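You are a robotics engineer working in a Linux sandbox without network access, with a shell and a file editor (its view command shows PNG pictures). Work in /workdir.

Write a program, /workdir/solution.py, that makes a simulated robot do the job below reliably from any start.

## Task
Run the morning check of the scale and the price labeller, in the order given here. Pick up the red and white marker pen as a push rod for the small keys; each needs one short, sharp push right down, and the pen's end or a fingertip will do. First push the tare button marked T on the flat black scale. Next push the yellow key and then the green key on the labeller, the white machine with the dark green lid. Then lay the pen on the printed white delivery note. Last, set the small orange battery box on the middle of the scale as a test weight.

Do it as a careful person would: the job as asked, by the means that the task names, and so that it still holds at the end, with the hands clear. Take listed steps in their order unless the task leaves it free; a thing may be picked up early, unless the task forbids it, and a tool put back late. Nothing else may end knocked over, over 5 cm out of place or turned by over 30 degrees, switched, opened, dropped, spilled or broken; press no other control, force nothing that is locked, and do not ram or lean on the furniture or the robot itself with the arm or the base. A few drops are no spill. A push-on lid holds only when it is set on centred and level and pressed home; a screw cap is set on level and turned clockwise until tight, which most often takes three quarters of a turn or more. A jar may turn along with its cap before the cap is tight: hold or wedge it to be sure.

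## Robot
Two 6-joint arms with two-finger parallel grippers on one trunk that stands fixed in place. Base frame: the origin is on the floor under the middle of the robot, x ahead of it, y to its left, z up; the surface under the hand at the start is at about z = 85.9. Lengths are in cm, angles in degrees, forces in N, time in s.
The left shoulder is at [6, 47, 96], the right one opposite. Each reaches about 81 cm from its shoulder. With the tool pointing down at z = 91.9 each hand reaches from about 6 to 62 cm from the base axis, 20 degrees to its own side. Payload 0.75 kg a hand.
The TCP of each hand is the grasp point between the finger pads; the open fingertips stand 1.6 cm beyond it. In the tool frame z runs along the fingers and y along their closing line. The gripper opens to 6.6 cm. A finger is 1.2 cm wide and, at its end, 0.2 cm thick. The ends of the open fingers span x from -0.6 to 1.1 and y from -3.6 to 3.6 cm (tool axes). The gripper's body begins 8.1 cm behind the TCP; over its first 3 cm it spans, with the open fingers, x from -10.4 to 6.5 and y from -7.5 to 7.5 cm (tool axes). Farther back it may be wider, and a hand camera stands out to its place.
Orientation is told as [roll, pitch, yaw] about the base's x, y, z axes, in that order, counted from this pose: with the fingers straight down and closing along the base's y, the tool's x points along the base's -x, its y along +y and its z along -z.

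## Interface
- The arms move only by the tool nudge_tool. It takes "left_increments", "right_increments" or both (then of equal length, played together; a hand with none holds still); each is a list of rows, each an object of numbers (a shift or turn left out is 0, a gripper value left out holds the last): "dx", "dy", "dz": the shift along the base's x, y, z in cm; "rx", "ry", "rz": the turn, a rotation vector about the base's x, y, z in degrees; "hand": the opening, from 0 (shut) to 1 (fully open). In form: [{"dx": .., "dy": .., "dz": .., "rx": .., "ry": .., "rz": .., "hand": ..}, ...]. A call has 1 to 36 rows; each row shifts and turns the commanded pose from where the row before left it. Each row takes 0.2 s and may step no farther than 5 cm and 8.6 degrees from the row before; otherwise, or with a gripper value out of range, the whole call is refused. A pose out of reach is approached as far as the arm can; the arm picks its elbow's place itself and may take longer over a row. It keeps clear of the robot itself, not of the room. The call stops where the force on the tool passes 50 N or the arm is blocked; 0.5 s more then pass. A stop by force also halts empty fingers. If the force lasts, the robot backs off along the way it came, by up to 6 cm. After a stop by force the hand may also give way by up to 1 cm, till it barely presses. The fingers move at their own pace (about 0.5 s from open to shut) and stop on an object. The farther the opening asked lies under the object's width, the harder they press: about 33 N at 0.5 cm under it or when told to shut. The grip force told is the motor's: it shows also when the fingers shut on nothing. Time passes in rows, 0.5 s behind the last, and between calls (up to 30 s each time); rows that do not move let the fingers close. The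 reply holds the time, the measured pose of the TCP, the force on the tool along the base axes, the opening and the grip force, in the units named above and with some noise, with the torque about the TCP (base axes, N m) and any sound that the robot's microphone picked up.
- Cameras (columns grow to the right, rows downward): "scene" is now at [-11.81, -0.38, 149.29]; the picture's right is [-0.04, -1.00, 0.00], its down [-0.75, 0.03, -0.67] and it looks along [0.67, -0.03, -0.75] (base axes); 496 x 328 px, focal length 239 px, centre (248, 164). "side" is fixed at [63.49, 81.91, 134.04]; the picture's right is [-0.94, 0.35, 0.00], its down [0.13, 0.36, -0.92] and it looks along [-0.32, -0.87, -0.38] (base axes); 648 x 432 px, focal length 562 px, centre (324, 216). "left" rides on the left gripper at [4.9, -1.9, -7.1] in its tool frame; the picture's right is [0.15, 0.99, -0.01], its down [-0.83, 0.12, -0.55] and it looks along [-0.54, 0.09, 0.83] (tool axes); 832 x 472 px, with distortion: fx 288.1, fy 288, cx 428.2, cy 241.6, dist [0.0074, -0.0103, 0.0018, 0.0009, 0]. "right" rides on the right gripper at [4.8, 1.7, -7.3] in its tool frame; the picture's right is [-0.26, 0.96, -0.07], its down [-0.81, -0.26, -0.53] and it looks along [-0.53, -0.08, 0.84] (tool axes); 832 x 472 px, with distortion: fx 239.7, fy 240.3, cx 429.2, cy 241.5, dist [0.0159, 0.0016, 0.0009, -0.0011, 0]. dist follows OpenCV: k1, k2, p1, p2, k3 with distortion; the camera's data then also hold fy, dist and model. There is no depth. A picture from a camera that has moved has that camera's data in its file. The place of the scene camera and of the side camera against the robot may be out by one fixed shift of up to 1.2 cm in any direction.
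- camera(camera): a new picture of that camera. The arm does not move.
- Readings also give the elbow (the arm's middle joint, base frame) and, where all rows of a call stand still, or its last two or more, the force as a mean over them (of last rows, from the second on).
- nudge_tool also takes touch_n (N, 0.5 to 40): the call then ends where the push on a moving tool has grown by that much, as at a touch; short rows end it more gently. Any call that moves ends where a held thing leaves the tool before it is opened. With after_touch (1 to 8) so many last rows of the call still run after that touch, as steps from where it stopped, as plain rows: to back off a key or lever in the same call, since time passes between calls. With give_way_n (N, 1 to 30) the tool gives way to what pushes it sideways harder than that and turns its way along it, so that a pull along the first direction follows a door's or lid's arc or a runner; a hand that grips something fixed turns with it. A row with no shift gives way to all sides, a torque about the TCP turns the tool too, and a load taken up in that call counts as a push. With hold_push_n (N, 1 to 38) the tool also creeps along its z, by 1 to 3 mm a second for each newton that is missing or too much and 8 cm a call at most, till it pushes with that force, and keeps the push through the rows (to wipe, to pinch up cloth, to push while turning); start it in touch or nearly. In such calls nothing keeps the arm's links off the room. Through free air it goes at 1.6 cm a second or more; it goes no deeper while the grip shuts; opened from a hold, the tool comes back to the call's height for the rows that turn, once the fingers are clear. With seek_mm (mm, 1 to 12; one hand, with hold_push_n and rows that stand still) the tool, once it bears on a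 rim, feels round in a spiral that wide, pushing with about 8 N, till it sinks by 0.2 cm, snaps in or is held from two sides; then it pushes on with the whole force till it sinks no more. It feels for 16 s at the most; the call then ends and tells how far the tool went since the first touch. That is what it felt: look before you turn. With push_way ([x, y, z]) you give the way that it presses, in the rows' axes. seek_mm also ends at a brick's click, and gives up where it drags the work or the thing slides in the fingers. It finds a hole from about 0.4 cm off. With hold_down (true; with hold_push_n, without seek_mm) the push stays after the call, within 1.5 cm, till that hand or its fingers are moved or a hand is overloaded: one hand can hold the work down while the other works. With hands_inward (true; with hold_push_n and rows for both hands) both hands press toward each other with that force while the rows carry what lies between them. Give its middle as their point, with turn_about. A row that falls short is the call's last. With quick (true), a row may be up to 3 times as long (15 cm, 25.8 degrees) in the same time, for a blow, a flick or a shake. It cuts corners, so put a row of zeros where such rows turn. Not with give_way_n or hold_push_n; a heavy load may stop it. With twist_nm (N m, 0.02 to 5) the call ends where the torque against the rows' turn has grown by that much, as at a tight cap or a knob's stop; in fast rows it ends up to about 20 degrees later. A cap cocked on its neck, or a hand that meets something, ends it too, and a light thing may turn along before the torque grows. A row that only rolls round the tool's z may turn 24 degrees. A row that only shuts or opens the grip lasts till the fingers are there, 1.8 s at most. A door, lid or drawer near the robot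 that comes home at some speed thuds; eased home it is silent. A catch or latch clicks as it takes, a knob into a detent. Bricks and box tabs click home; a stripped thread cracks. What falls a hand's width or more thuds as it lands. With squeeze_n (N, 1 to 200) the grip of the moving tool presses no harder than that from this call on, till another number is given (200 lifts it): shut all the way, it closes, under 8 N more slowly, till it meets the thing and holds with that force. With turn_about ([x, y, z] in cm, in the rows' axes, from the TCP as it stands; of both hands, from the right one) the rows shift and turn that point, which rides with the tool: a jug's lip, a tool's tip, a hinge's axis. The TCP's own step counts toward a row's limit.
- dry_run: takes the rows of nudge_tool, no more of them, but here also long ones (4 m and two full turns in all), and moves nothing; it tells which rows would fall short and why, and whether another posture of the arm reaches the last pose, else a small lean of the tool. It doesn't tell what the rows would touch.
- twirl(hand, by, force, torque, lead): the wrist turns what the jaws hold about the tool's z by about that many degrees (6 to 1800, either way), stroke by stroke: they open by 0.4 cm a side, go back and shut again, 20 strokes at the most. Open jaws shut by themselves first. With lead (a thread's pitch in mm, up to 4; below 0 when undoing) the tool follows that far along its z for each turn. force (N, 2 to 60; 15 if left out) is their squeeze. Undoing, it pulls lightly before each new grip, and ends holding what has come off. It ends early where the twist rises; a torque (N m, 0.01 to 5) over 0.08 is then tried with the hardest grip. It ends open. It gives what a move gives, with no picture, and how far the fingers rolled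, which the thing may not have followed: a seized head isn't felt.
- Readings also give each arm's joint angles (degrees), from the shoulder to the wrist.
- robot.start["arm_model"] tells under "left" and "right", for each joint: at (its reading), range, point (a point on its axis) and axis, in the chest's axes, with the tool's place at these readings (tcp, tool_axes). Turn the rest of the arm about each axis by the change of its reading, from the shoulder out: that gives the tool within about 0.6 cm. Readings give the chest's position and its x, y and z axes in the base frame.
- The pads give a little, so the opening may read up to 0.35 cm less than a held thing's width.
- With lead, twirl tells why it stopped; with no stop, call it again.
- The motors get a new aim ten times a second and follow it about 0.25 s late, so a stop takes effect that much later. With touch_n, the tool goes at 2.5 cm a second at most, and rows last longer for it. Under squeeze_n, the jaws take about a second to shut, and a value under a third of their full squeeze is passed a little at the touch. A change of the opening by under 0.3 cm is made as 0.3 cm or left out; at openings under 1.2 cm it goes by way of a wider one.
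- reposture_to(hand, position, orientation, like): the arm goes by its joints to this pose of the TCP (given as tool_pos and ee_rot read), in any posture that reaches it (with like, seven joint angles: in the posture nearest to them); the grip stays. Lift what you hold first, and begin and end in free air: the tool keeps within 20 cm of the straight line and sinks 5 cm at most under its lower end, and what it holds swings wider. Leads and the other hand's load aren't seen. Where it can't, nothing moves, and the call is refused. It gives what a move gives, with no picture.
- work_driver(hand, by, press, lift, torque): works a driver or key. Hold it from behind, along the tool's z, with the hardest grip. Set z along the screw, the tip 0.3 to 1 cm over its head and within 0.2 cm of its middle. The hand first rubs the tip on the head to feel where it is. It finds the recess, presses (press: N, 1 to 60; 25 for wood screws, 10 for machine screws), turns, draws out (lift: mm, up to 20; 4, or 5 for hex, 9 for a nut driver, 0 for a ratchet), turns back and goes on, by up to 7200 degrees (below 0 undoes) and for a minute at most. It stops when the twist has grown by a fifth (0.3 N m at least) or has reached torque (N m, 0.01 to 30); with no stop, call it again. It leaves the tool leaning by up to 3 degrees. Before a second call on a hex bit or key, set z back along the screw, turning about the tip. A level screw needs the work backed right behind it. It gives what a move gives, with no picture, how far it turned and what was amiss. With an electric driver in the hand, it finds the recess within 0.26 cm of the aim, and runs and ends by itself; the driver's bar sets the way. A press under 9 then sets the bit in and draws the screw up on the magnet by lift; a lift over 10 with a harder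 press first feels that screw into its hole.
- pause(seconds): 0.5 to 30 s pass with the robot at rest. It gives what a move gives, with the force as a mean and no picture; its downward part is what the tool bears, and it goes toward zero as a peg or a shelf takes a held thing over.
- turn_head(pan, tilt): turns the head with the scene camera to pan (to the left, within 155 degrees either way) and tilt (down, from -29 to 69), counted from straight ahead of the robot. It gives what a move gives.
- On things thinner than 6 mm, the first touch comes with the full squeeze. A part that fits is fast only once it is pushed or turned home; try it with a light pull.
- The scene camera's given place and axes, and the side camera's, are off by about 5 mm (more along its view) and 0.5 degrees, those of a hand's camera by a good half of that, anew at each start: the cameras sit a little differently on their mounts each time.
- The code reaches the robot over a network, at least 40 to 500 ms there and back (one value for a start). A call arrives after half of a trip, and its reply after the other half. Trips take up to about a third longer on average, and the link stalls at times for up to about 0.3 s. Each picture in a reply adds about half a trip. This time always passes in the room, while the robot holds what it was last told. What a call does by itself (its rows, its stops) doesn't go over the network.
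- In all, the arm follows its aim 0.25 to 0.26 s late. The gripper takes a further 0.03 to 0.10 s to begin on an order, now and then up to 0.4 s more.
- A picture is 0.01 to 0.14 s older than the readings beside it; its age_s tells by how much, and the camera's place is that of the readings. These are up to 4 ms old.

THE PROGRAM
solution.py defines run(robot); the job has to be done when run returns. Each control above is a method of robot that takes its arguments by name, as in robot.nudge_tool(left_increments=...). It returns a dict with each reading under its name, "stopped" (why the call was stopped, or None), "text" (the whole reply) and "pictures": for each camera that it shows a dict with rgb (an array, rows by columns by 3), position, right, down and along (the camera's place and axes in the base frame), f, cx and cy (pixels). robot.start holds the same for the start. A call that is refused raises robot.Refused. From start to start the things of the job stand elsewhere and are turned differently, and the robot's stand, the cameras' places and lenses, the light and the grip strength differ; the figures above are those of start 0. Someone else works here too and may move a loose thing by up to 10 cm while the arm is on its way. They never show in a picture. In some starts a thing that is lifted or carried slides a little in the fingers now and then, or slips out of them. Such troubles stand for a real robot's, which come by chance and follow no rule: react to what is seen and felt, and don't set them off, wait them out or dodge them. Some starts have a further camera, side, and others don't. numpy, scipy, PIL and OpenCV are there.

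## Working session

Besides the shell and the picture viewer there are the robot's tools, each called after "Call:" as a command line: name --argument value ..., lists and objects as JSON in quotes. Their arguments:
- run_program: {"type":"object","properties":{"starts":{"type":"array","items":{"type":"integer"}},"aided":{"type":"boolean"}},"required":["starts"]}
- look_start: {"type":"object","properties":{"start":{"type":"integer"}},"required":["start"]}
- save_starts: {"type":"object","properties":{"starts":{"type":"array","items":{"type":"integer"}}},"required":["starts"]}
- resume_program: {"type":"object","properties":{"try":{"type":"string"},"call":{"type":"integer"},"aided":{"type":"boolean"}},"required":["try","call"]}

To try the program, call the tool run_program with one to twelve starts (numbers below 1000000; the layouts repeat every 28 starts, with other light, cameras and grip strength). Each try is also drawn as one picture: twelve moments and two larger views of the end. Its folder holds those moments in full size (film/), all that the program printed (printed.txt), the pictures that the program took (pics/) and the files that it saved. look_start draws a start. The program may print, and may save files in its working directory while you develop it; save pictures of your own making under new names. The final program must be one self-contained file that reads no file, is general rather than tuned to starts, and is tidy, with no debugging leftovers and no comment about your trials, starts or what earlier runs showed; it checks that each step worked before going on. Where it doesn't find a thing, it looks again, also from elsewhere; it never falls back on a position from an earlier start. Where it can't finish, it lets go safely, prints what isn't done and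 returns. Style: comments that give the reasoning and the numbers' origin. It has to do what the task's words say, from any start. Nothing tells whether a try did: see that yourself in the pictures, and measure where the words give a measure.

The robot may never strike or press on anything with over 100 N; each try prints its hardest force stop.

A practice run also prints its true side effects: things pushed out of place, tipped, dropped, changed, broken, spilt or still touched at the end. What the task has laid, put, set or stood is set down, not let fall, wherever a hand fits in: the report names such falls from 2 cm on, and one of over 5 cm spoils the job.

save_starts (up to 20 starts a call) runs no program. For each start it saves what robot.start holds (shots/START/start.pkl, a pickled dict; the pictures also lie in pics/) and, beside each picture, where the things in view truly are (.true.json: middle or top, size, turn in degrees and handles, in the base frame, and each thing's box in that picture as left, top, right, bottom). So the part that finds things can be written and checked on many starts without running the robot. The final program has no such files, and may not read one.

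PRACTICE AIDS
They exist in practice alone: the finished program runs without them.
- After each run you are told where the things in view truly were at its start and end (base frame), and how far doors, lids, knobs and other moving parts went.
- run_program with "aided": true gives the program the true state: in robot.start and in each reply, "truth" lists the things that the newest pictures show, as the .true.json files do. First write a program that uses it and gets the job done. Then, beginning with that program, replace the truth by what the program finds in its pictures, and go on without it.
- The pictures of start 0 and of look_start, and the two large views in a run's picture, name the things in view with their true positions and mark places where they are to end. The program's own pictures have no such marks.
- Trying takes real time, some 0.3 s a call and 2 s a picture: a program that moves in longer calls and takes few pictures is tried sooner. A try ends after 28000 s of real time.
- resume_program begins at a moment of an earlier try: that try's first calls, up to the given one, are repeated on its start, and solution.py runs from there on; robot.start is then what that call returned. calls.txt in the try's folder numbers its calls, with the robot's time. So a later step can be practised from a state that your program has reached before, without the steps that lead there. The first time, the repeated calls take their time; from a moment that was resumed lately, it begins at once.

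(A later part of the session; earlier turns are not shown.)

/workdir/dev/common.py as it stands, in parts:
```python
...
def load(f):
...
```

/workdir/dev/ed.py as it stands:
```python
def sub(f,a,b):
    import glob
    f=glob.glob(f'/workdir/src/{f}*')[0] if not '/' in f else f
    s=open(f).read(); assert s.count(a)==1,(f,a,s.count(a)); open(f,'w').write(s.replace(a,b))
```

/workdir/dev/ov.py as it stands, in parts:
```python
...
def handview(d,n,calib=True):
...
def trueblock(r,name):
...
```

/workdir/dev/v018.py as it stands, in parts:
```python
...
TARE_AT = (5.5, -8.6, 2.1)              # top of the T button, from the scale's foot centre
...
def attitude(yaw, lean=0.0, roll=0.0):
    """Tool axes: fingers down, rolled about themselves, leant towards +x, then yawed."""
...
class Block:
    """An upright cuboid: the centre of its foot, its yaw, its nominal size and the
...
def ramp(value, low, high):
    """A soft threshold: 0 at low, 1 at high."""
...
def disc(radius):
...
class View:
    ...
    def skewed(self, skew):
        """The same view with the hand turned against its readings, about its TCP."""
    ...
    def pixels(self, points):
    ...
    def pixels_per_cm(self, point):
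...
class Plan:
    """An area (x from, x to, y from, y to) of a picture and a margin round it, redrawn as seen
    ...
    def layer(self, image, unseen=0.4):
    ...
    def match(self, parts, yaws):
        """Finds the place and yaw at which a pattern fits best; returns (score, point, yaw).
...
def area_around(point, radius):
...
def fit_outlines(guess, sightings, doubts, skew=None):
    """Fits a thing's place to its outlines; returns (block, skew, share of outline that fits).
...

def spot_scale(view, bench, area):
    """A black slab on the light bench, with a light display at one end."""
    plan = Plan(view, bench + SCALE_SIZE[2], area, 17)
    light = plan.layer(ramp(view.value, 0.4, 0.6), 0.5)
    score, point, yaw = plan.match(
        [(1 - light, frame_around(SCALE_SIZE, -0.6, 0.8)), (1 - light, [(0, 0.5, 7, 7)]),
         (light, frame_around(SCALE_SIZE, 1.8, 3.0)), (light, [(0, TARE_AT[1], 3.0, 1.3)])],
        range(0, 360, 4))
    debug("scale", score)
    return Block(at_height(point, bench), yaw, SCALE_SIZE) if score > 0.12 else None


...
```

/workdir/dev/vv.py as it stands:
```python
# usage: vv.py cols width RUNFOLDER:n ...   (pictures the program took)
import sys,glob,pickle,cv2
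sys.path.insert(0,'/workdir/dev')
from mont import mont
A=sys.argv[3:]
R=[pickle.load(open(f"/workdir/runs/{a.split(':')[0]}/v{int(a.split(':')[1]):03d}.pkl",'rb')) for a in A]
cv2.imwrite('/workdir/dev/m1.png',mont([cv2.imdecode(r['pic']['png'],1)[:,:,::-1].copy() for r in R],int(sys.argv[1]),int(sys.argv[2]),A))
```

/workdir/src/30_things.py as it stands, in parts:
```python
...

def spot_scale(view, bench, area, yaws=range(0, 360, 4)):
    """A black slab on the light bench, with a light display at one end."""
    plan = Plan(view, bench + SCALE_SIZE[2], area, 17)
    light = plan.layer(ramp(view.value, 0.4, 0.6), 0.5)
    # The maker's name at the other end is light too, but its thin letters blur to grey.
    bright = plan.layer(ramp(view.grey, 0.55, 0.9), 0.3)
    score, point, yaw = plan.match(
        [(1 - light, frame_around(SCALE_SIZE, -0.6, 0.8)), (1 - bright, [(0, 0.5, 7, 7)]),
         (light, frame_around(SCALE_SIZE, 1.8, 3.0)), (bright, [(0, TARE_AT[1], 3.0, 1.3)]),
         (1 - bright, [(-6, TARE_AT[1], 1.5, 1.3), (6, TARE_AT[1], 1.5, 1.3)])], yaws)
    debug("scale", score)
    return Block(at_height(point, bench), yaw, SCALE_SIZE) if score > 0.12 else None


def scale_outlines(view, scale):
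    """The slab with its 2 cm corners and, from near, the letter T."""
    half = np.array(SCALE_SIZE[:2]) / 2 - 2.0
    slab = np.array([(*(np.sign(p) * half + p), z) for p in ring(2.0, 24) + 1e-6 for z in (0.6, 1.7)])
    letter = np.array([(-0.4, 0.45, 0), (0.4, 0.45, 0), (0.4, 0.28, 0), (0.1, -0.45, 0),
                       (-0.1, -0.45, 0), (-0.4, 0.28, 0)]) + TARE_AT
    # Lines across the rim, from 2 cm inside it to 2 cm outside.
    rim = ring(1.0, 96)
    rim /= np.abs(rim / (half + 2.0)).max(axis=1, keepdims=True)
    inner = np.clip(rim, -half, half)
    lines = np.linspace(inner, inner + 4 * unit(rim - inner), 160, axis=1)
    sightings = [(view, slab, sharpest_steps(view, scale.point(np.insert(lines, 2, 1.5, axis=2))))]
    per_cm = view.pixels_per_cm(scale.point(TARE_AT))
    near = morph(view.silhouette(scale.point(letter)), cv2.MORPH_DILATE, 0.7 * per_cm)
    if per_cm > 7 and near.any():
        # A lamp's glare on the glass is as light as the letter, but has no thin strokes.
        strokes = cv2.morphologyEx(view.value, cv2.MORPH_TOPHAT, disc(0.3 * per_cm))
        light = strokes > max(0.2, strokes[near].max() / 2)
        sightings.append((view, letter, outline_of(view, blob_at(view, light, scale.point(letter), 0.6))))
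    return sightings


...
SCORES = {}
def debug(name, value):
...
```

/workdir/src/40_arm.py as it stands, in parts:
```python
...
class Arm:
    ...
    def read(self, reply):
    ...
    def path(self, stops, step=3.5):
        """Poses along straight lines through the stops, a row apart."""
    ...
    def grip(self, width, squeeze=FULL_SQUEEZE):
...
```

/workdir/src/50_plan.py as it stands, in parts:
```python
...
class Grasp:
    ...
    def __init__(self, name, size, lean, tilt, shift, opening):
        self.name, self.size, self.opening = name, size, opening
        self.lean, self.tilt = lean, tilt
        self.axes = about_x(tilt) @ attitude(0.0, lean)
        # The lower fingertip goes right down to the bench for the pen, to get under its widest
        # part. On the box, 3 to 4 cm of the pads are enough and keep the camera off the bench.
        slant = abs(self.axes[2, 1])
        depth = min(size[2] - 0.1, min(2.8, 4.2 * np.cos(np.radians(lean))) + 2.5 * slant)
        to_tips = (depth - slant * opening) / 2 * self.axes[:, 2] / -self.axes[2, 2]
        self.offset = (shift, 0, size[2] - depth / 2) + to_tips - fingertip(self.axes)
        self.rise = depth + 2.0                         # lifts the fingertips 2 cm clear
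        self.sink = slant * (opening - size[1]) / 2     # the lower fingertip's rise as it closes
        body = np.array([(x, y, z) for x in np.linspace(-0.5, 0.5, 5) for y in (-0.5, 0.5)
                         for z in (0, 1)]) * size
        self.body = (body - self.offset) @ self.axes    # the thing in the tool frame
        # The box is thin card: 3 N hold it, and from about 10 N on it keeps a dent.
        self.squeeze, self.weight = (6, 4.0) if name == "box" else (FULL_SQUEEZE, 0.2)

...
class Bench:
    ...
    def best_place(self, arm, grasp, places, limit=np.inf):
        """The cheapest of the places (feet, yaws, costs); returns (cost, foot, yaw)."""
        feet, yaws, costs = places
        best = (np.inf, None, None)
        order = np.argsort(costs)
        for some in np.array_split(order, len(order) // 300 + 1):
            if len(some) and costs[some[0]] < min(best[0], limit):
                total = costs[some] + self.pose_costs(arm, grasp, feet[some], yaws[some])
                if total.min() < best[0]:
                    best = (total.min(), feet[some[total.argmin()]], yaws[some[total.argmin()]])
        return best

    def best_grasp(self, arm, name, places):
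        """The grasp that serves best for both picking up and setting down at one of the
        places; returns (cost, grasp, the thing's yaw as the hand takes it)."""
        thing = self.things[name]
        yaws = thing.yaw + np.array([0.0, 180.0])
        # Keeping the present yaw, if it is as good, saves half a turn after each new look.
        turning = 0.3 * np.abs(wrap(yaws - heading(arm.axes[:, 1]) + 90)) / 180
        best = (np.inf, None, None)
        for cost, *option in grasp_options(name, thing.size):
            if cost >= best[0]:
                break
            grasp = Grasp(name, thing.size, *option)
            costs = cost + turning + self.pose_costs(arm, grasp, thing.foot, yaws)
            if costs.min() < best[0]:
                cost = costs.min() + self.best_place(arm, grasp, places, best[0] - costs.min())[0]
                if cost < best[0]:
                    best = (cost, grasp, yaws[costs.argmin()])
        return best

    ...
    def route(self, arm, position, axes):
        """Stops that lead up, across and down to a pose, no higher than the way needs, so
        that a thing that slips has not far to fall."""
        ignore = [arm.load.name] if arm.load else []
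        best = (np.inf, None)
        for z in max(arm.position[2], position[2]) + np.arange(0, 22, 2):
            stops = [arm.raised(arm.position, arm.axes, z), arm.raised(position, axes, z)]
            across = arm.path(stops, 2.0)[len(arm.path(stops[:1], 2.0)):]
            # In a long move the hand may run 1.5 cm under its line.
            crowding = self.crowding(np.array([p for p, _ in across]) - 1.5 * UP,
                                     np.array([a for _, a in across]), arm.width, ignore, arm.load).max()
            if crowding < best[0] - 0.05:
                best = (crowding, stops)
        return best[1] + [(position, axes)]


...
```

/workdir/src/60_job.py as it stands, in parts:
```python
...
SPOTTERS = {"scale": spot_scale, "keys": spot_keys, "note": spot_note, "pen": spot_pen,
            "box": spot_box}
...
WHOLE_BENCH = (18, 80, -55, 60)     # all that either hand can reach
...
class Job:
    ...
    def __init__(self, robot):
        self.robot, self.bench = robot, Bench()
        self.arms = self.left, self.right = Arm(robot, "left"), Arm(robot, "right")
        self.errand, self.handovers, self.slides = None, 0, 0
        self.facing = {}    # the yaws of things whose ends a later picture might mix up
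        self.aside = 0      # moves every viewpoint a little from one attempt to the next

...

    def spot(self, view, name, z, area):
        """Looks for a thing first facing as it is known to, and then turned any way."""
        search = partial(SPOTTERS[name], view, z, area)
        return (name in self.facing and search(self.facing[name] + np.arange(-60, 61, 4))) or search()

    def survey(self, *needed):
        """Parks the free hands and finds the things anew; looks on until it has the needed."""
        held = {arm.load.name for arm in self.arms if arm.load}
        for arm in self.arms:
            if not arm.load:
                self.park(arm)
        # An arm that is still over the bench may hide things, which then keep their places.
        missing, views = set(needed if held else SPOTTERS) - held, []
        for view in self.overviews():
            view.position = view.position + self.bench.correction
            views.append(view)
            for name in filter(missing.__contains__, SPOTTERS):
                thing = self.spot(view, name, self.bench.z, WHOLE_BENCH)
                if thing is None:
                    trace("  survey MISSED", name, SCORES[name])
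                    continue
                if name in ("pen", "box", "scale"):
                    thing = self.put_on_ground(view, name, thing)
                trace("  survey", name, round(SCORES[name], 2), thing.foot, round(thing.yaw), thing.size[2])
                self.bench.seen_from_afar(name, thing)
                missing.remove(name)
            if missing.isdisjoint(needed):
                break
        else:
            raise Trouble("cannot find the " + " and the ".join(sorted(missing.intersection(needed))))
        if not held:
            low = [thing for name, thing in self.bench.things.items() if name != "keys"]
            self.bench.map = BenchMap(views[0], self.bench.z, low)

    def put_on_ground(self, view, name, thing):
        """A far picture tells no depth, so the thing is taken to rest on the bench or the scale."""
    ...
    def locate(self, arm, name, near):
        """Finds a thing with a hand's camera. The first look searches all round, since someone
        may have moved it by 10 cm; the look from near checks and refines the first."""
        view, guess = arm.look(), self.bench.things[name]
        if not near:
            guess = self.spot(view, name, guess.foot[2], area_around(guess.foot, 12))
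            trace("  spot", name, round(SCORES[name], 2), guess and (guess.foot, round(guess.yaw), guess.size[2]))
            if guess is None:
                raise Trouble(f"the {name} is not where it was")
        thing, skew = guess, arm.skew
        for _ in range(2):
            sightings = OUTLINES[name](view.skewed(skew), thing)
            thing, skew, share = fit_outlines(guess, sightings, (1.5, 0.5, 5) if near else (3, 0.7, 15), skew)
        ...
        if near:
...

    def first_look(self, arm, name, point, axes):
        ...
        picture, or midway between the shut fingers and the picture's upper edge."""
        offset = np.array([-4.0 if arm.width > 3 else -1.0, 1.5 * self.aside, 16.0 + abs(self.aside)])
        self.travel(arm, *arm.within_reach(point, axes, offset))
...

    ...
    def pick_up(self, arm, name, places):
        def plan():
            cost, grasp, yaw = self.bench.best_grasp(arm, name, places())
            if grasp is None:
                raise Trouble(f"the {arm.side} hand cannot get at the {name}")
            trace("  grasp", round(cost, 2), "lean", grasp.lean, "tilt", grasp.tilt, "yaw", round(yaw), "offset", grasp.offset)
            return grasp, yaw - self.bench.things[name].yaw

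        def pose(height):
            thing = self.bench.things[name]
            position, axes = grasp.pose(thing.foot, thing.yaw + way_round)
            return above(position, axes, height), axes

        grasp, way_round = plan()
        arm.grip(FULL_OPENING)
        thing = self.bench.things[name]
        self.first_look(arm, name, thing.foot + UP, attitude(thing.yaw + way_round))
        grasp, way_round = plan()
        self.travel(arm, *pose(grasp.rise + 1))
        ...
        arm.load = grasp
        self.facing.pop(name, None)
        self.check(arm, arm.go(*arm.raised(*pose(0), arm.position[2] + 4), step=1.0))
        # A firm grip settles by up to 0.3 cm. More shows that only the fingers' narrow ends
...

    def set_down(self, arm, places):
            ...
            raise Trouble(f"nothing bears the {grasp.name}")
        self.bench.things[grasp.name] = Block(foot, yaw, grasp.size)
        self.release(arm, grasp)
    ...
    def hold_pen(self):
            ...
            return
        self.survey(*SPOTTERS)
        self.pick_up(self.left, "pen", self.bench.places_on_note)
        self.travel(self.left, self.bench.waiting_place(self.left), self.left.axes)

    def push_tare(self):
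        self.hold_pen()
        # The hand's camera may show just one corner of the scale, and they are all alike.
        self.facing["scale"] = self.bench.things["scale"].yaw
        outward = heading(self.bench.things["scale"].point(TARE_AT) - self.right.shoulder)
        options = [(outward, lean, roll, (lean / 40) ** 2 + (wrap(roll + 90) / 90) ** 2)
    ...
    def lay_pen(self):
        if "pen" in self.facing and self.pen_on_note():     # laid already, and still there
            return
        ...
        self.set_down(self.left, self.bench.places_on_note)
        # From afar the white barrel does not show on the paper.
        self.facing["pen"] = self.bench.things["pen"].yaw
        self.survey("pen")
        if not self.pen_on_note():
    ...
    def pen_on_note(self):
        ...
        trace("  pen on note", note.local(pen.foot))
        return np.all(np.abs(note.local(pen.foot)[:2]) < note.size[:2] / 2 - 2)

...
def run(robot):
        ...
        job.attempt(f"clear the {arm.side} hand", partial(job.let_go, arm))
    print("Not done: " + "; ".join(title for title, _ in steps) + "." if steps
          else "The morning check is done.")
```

View /workdir/dev/m1.png

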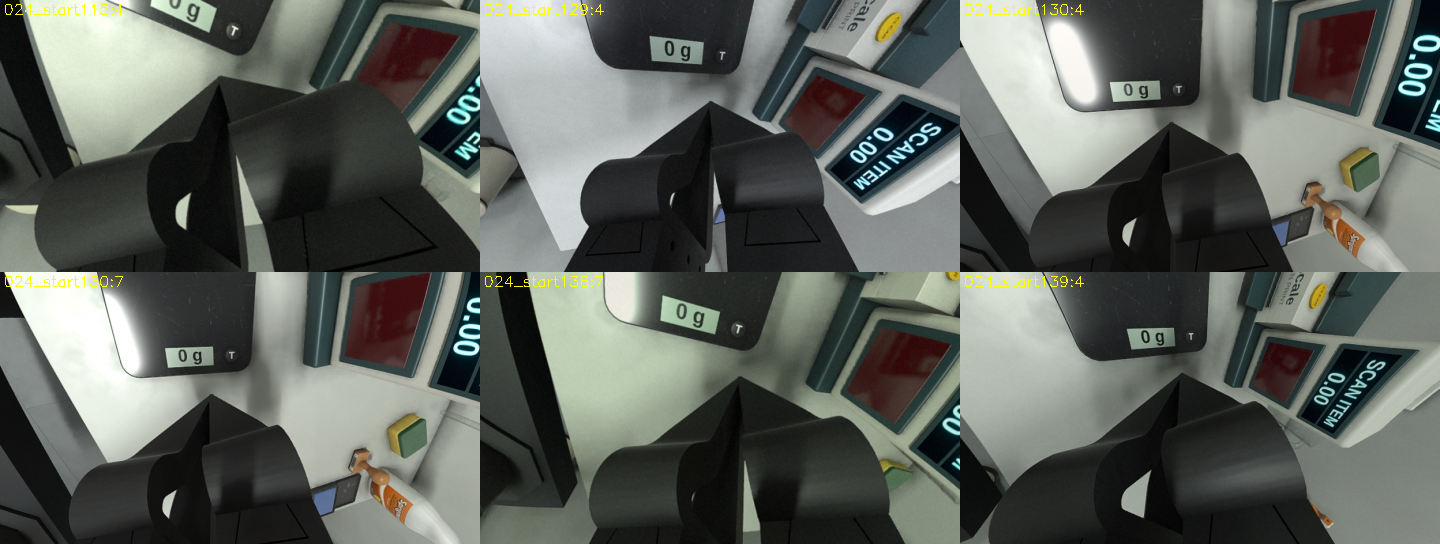

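```bash
cd /workdir && python - <<'E'
exec(open('dev/ed.py').read())
sub('30','''def spot_scale(view, bench, area, yaws=range(0, 360, 4)):''','''def spot_scale(view, bench, area):''')
sub('30','''(6, TARE_AT[1], 1.5, 1.3)])], yaws)''','''(6, TARE_AT[1], 1.5, 1.3)])], range(0, 360, 4))''')
sub('30','''SCALE_SIZE) if score > 0.12 else None

''','''SCALE_SIZE) if score > 0.24 else None


def thin_strokes(view, near):
    """How much lighter than their ground the strokes of lettering near this point are.
    A lamp's glare on the scale's glass is as light as the T, but has no such strokes."""
    return cv2.morphologyEx(view.value, cv2.MORPH_TOPHAT, disc(max(2, 0.3 * view.pixels_per_cm(near))))


def spot_tare(view, scale):
    """A hand's camera sees only one end of the scale, and so places it by the letter T."""
    button = scale.point(TARE_AT)
    plan = Plan(view, button[2], area_around(button, 5), 2, 0.08)
    strokes = plan.layer(ramp(thin_strokes(view, button), 0.08, 0.25), 0.3)
    dark = plan.layer(ramp(view.value, 0.7, 0.4))
    score, point, _ = plan.match(
        [(strokes, [(0, 0.36, 0.4, 0.09)]), (strokes, [(0, -0.1, 0.1, 0.35)]),
         (1 - strokes, [(-0.8, -0.3, 0.4, 0.3), (0.8, -0.3, 0.4, 0.3)]),
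         (1 - strokes, [(0, -1.1, 1, 0.35), (0, 1.1, 1, 0.35)]),
         (0.5 + 0.5 * dark, [(0, 0, 1.5, 1.5)])], [scale.yaw])
    debug("scale", score)
    return Block(scale.foot + point - button, scale.yaw, scale.size) if score > 0.3 else None

''')
sub('30','''        # A lamp's glare on the glass is as light as the letter, but has no thin strokes.
        strokes = cv2.morphologyEx(view.value, cv2.MORPH_TOPHAT, disc(0.3 * per_cm))
''','''        strokes = thin_strokes(view, scale.point(TARE_AT))
''')
E
cat > dev/t8.py <<'E'
# tare spotter on far looks
exec(open('/workdir/dev/ov.py').read().split("if __name__=='__main__':\n  ims")[0])
for f in sorted(sum([glob.glob(a) for a in sys.argv[1:]],[])):
    r=pickle.load(open(f,'rb'))
    if 'push_tare' not in r['stack'] or not r['truth']: continue
    v,r,A=handview(os.path.dirname(f),int(f[-7:-4]));t=trueblock(r,'scale')
    if v.position[2]-t.foot[2]<17.5: continue
    g=spot_tare(v,Block(t.foot+(1,-1,.3),t.yaw+4,t.size));s=SCORES['scale'];o=''
    if g:
        b,skew=g,np.zeros(3)
        for _ in range(2):
            S=scale_outlines(v.skewed(skew),b);b,skew,sh=fit_outlines(g,S,(3,.7,15),skew)
        o=f'{(b.point(TARE_AT)-t.point(TARE_AT)).round(1)} {sh:.2f} {[len(x[2]) for x in S]}'
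        c=v.pixels(g.point(TARE_AT));m=np.zeros(v.value.shape,np.uint8);cv2.circle(m,tuple(c.astype(int).tolist()),int(.9*v.pixels_per_cm(g.point(TARE_AT))),1,-1)
        v.value[m>0]=np.median(v.value[m>0]);spot_tare(v,Block(t.foot+(-2,-1,.3),t.yaw+4,t.size))
    print(f[5:8],f.split('start')[1][:-4],'%.2f/%.2f'%(s,SCORES['scale']),o,end=' | ')
E
python dev/t8.py 'runs/01[89]*/v*.pkl' 'runs/024*/v*.pkl'
```

```text
018 1/v008 0.91/0.48 [-0.   0.4  0.1] 1.00 [39, 31] | 018 13/v004 0.80/0.31 [-0.3 -0.8  0.4] 0.96 [23, 29] | 018 22/v004 0.84/0.29 [-0.4  0.2 -0.1] 0.98 [26, 31] | 018 7/v004 0.87/0.41 [0.4 0.1 0. ] 0.97 [43, 29] | 019 114/v004 0.82/0.44 [-0.3 -0.4  0.1] 0.96 [40, 27] | 019 115/v004 0.75/0.15 [-0.2  0.5  0.1] 1.00 [17, 36] | 019 115/v006 0.75/0.10 [-0.2  0.6  0.2] 0.96 [17, 35] | 019 115/v008 0.77/0.12 [-0.2  0.6  0.2] 1.00 [16, 36] | 019 115/v010 0.81/0.11 [-0.2  0.5  0.2] 1.00 [17, 36] | 019 115/v012 0.76/0.10 [-0.3  0.6  0.2] 1.00 [17, 32] | 019 116/v004 0.79/0.29 [-0.2 -0.  -0.1] 0.99 [33, 34] | 019 117/v004 0.81/0.36 [ 0.3 -0.1 -0.1] 0.97 [41, 31] | 019 118/v008 0.79/0.26 [0.2 0.4 0.2] 0.98 [28, 29] | 019 120/v004 0.86/0.32 [-0.1  0.1  0.2] 1.00 [39, 31] | 019 120/v007 0.80/0.21 [-0.3  0.6  0.2] 0.98 [36, 30] | 019 120/v010 0.88/0.24 [-0.   0.6  0.3] 0.93 [38, 32] | 019 121/v004 0.73/0.24 [-0.4  0.   0.1] 0.98 [31, 31] | 019 122/v004 0.85/0.27 [ 0.1 -0.2  0.1] 0.97 [34, 33] | 019 123/v008 0.88/0.53 [ 0.  -0.4 -0.3] 0.95 [36, 30] | 019 124/v004 0.82/0.31 [0.3 0.2 0.4] 0.95 [46, 31] | 019 126/v008 0.88/0.46 [-0.2  0.4  0.3] 0.97 [37, 31] | 019 127/v004 0.88/0.33 [ 0.2 -0.1  0. ] 0.97 [40, 28] | 024 115/v004 0.90/0.28 [0.  0.5 0.2] 0.98 [25, 31] | 024 128/v004 0.86/0.48 [-0.1  0.4  0. ] 0.97 [44, 29] | 024 129/v004 0.78/0.45 [ 0.5 -0.3  0.2] 0.96 [34, 33]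 | 024 129/v006 0.82/0.47 [ 0.  -0.7  0.1] 0.97 [34, 31] | 024 130/v004 0.70/0.44 [ 0.4 -0.2  0.1] 0.98 [50, 31] | 024 130/v007 0.79/0.45 [ 0.3 -0.1  0.2] 0.95 [48, 31] | 024 130/v009 0.72/0.42 [ 0.5 -0.4  0.2] 1.00 [51, 29] | 024 130/v011 0.79/0.33 [ 0.4 -0.1  0.3] 0.95 [46, 31] | 024 130/v012 0.70/0.12 [-0.1 -0.4  0.2] 0.90 [29, 39] | 024 131/v004 0.83/0.56 [-0.4 -1.4 -0.5] 0.93 [34, 33] | 024 132/v004 0.86/0.43 [-0.3  0.7  0.6] 0.97 [40, 24] | 024 133/v004 0.88/0.31 [-0.3 -0.3 -0.3] 0.97 [37, 32] | 024 135/v004 0.84/0.21 [-0.1  0.3 -0. ] 0.99 [44, 25] | 024 136/v007 0.87/0.41 [-0.3 -0.4  0. ] 0.98 [33, 31] | 024 136/v009 0.85/0.34 [-0.5 -0.5 -0. ] 0.97 [33, 28] | 024 137/v004 0.92/0.54 [0.9 0.6 0.2] 0.99 [42, 30] | 024 138/v004 0.84/0.44 [ 0.1 -0.1 -0.4] 0.99 [44, 25] | 024 139/v004 0.79/0.30 [-0.4 -0.5  0.1] 0.97 [40, 30] | 
```

```bash
cd /workdir && python - <<'E'
exec(open('dev/ed.py').read())
sub('30','scale.size) if score > 0.3 else None','scale.size) if score > 0.5 else None')
sub('60','''            guess = self.spot(view, name, guess.foot[2], area_around(guess.foot, 12))
''','''            guess = (spot_tare(view, guess) if name == "scale"
                     else SPOTTERS[name](view, guess.foot[2], area_around(guess.foot, 12)))
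''')
sub('60','''    def spot(self, view, name, z, area):
        """Looks for a thing first facing as it is known to, and then turned any way."""
        search = partial(SPOTTERS[name], view, z, area)
        return (name in self.facing and search(self.facing[name] + np.arange(-60, 61, 4))) or search()
''','''    def spot_from_afar(self, view, name):
        search = partial(SPOTTERS[name], view, self.bench.z, WHOLE_BENCH)
        thing = None
        if name == "pen" and self.laid_yaw is not None:
            # The white barrel does not show on the paper, so the pen may seem turned round.
            thing = search(self.laid_yaw + np.arange(-45, 46, 5))
        thing = thing or search()
        if thing and name in ("pen", "box", "scale"):
            return self.put_on_ground(view, name, thing)
        return thing
''')
sub('60','thing = self.spot(view, name, self.bench.z, WHOLE_BENCH)','thing = self.spot_from_afar(view, name)')
sub('60','''                if name in ("pen", "box", "scale"):
                    thing = self.put_on_ground(view, name, thing)
''','')
sub('60','''        self.facing = {}    # the yaws of things whose ends a later picture might mix up
        self.aside = 0      # moves''','''        self.laid_yaw = None    # the pen's yaw, once it has been laid on the note
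        self.aside = 0          # moves''')
sub('60','''        self.facing.pop(name, None)
''','')
sub('60','''        # The hand's camera may show just one corner of the scale, and they are all alike.
        self.facing["scale"] = self.bench.things["scale"].yaw
''','')
sub('60','''        # From afar the white barrel does not show on the paper.
        self.facing["pen"] = self.bench.things["pen"].yaw
''','''        self.laid_yaw = self.bench.things["pen"].yaw
''')
sub('60','''if "pen" in self.facing and self.pen_on_note():     # laid already, and still there''','''if self.laid_yaw is not None and self.pen_on_note():''')
sub('60','''        self.survey(*SPOTTERS)
''','''        self.survey(*SPOTTERS)
        self.laid_yaw = None
''')
sub('60','''            cost, grasp, yaw = self.bench.best_grasp(arm, name, places())''','''            cost, grasp = self.bench.best_grasp(arm, name, places())''')
sub('60','''"yaw", round(yaw), "offset", grasp.offset)
            return grasp, yaw - self.bench.things[name].yaw
''','''"way", grasp.way_round, "offset", grasp.offset)
            return grasp
''')
sub('60','grasp.pose(thing.foot, thing.yaw + way_round)','grasp.pose(thing.foot, thing.yaw + grasp.way_round)')
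sub('60','''        grasp, way_round = plan()
        arm.grip(FULL''','''        grasp = plan()
        arm.grip(FULL''')
sub('60','''attitude(thing.yaw + way_round))
        grasp, way_round = plan()''','''attitude(thing.yaw + grasp.way_round))
        grasp = plan()''')
sub('60','Block(foot, yaw, grasp.size)','Block(foot, yaw - grasp.way_round, grasp.size)')
sub('60','title for title, _ in steps','step[0] for step in steps')
sub('60','note.size[:2] / 2 - 2)','note.size[:2] / 2 - 3)')
sub('50','''        self.lean, self.tilt = lean, tilt
''','''        self.lean, self.tilt = lean, tilt
        self.way_round = 0.0        # 180 if the hand faces against the thing's own yaw
''')
sub('50','''returns (cost, grasp, the thing's yaw as the hand takes it)."""''','''returns (cost, grasp)."""''')
sub('50','''        best = (np.inf, None, None)
        for cost, *option''','''        best = (np.inf, None)
        for cost, *option''')
sub('50','''                    best = (cost, grasp, yaws[costs.argmin()])''','''                    best, grasp.way_round = (cost, grasp), 180.0 * costs.argmin()''')
E
./mk; for k in keys pen box; do grep -h "spot $k" runs/024*/printed.txt | awk '{print $3}' | sort | head -8 | tr '\n' ' '; echo; done; grep -h "place " runs/024*/printed.txt | grep -v "at place" | awk '{print $2}' | tr '\n' ' '; python dev/vv.py 3 480 024_start115:6 024_start129:8 024_start131:6 024_start131:7 024_start135:2 024_start139:11
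```

```text
0.66 0.72 0.76 0.77 0.8 0.84 0.85 0.86 
0.21 0.24 0.24 0.26 0.28 0.51 0.53 0.56 
0.82 0.85 0.86 0.86 0.86 0.87 0.91 0.92 
0.01 0.0 0.01 0.03 0.04 0.0 0.07 0.0 0.45 0.01 0.01 0.0 0.02 0.0 0.02 0.0 0.0 0.0 0.0 0.02 0.03 0.02 0.0 
```

View /workdir/dev/m1.png

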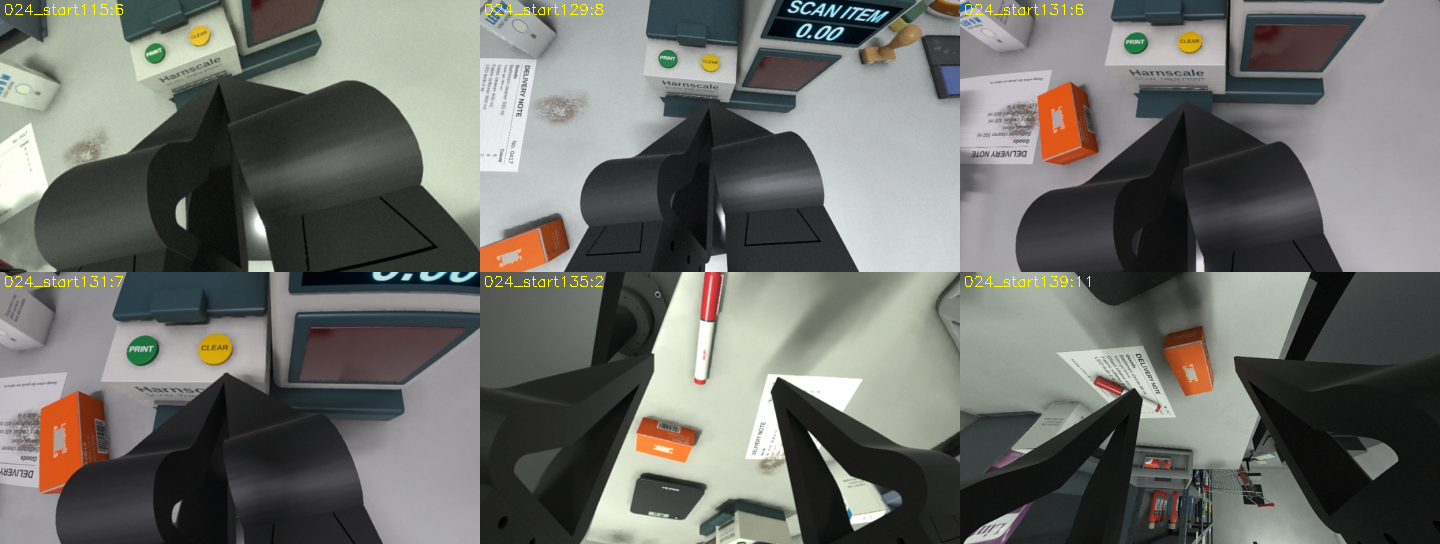

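```bash
cd /workdir && python - <<'E'
exec(open('dev/ed.py').read())
sub('60','-4.0 if arm.width > 3','-5.5 if arm.width > 3')
E
./mk
```

```text
(no output)
```

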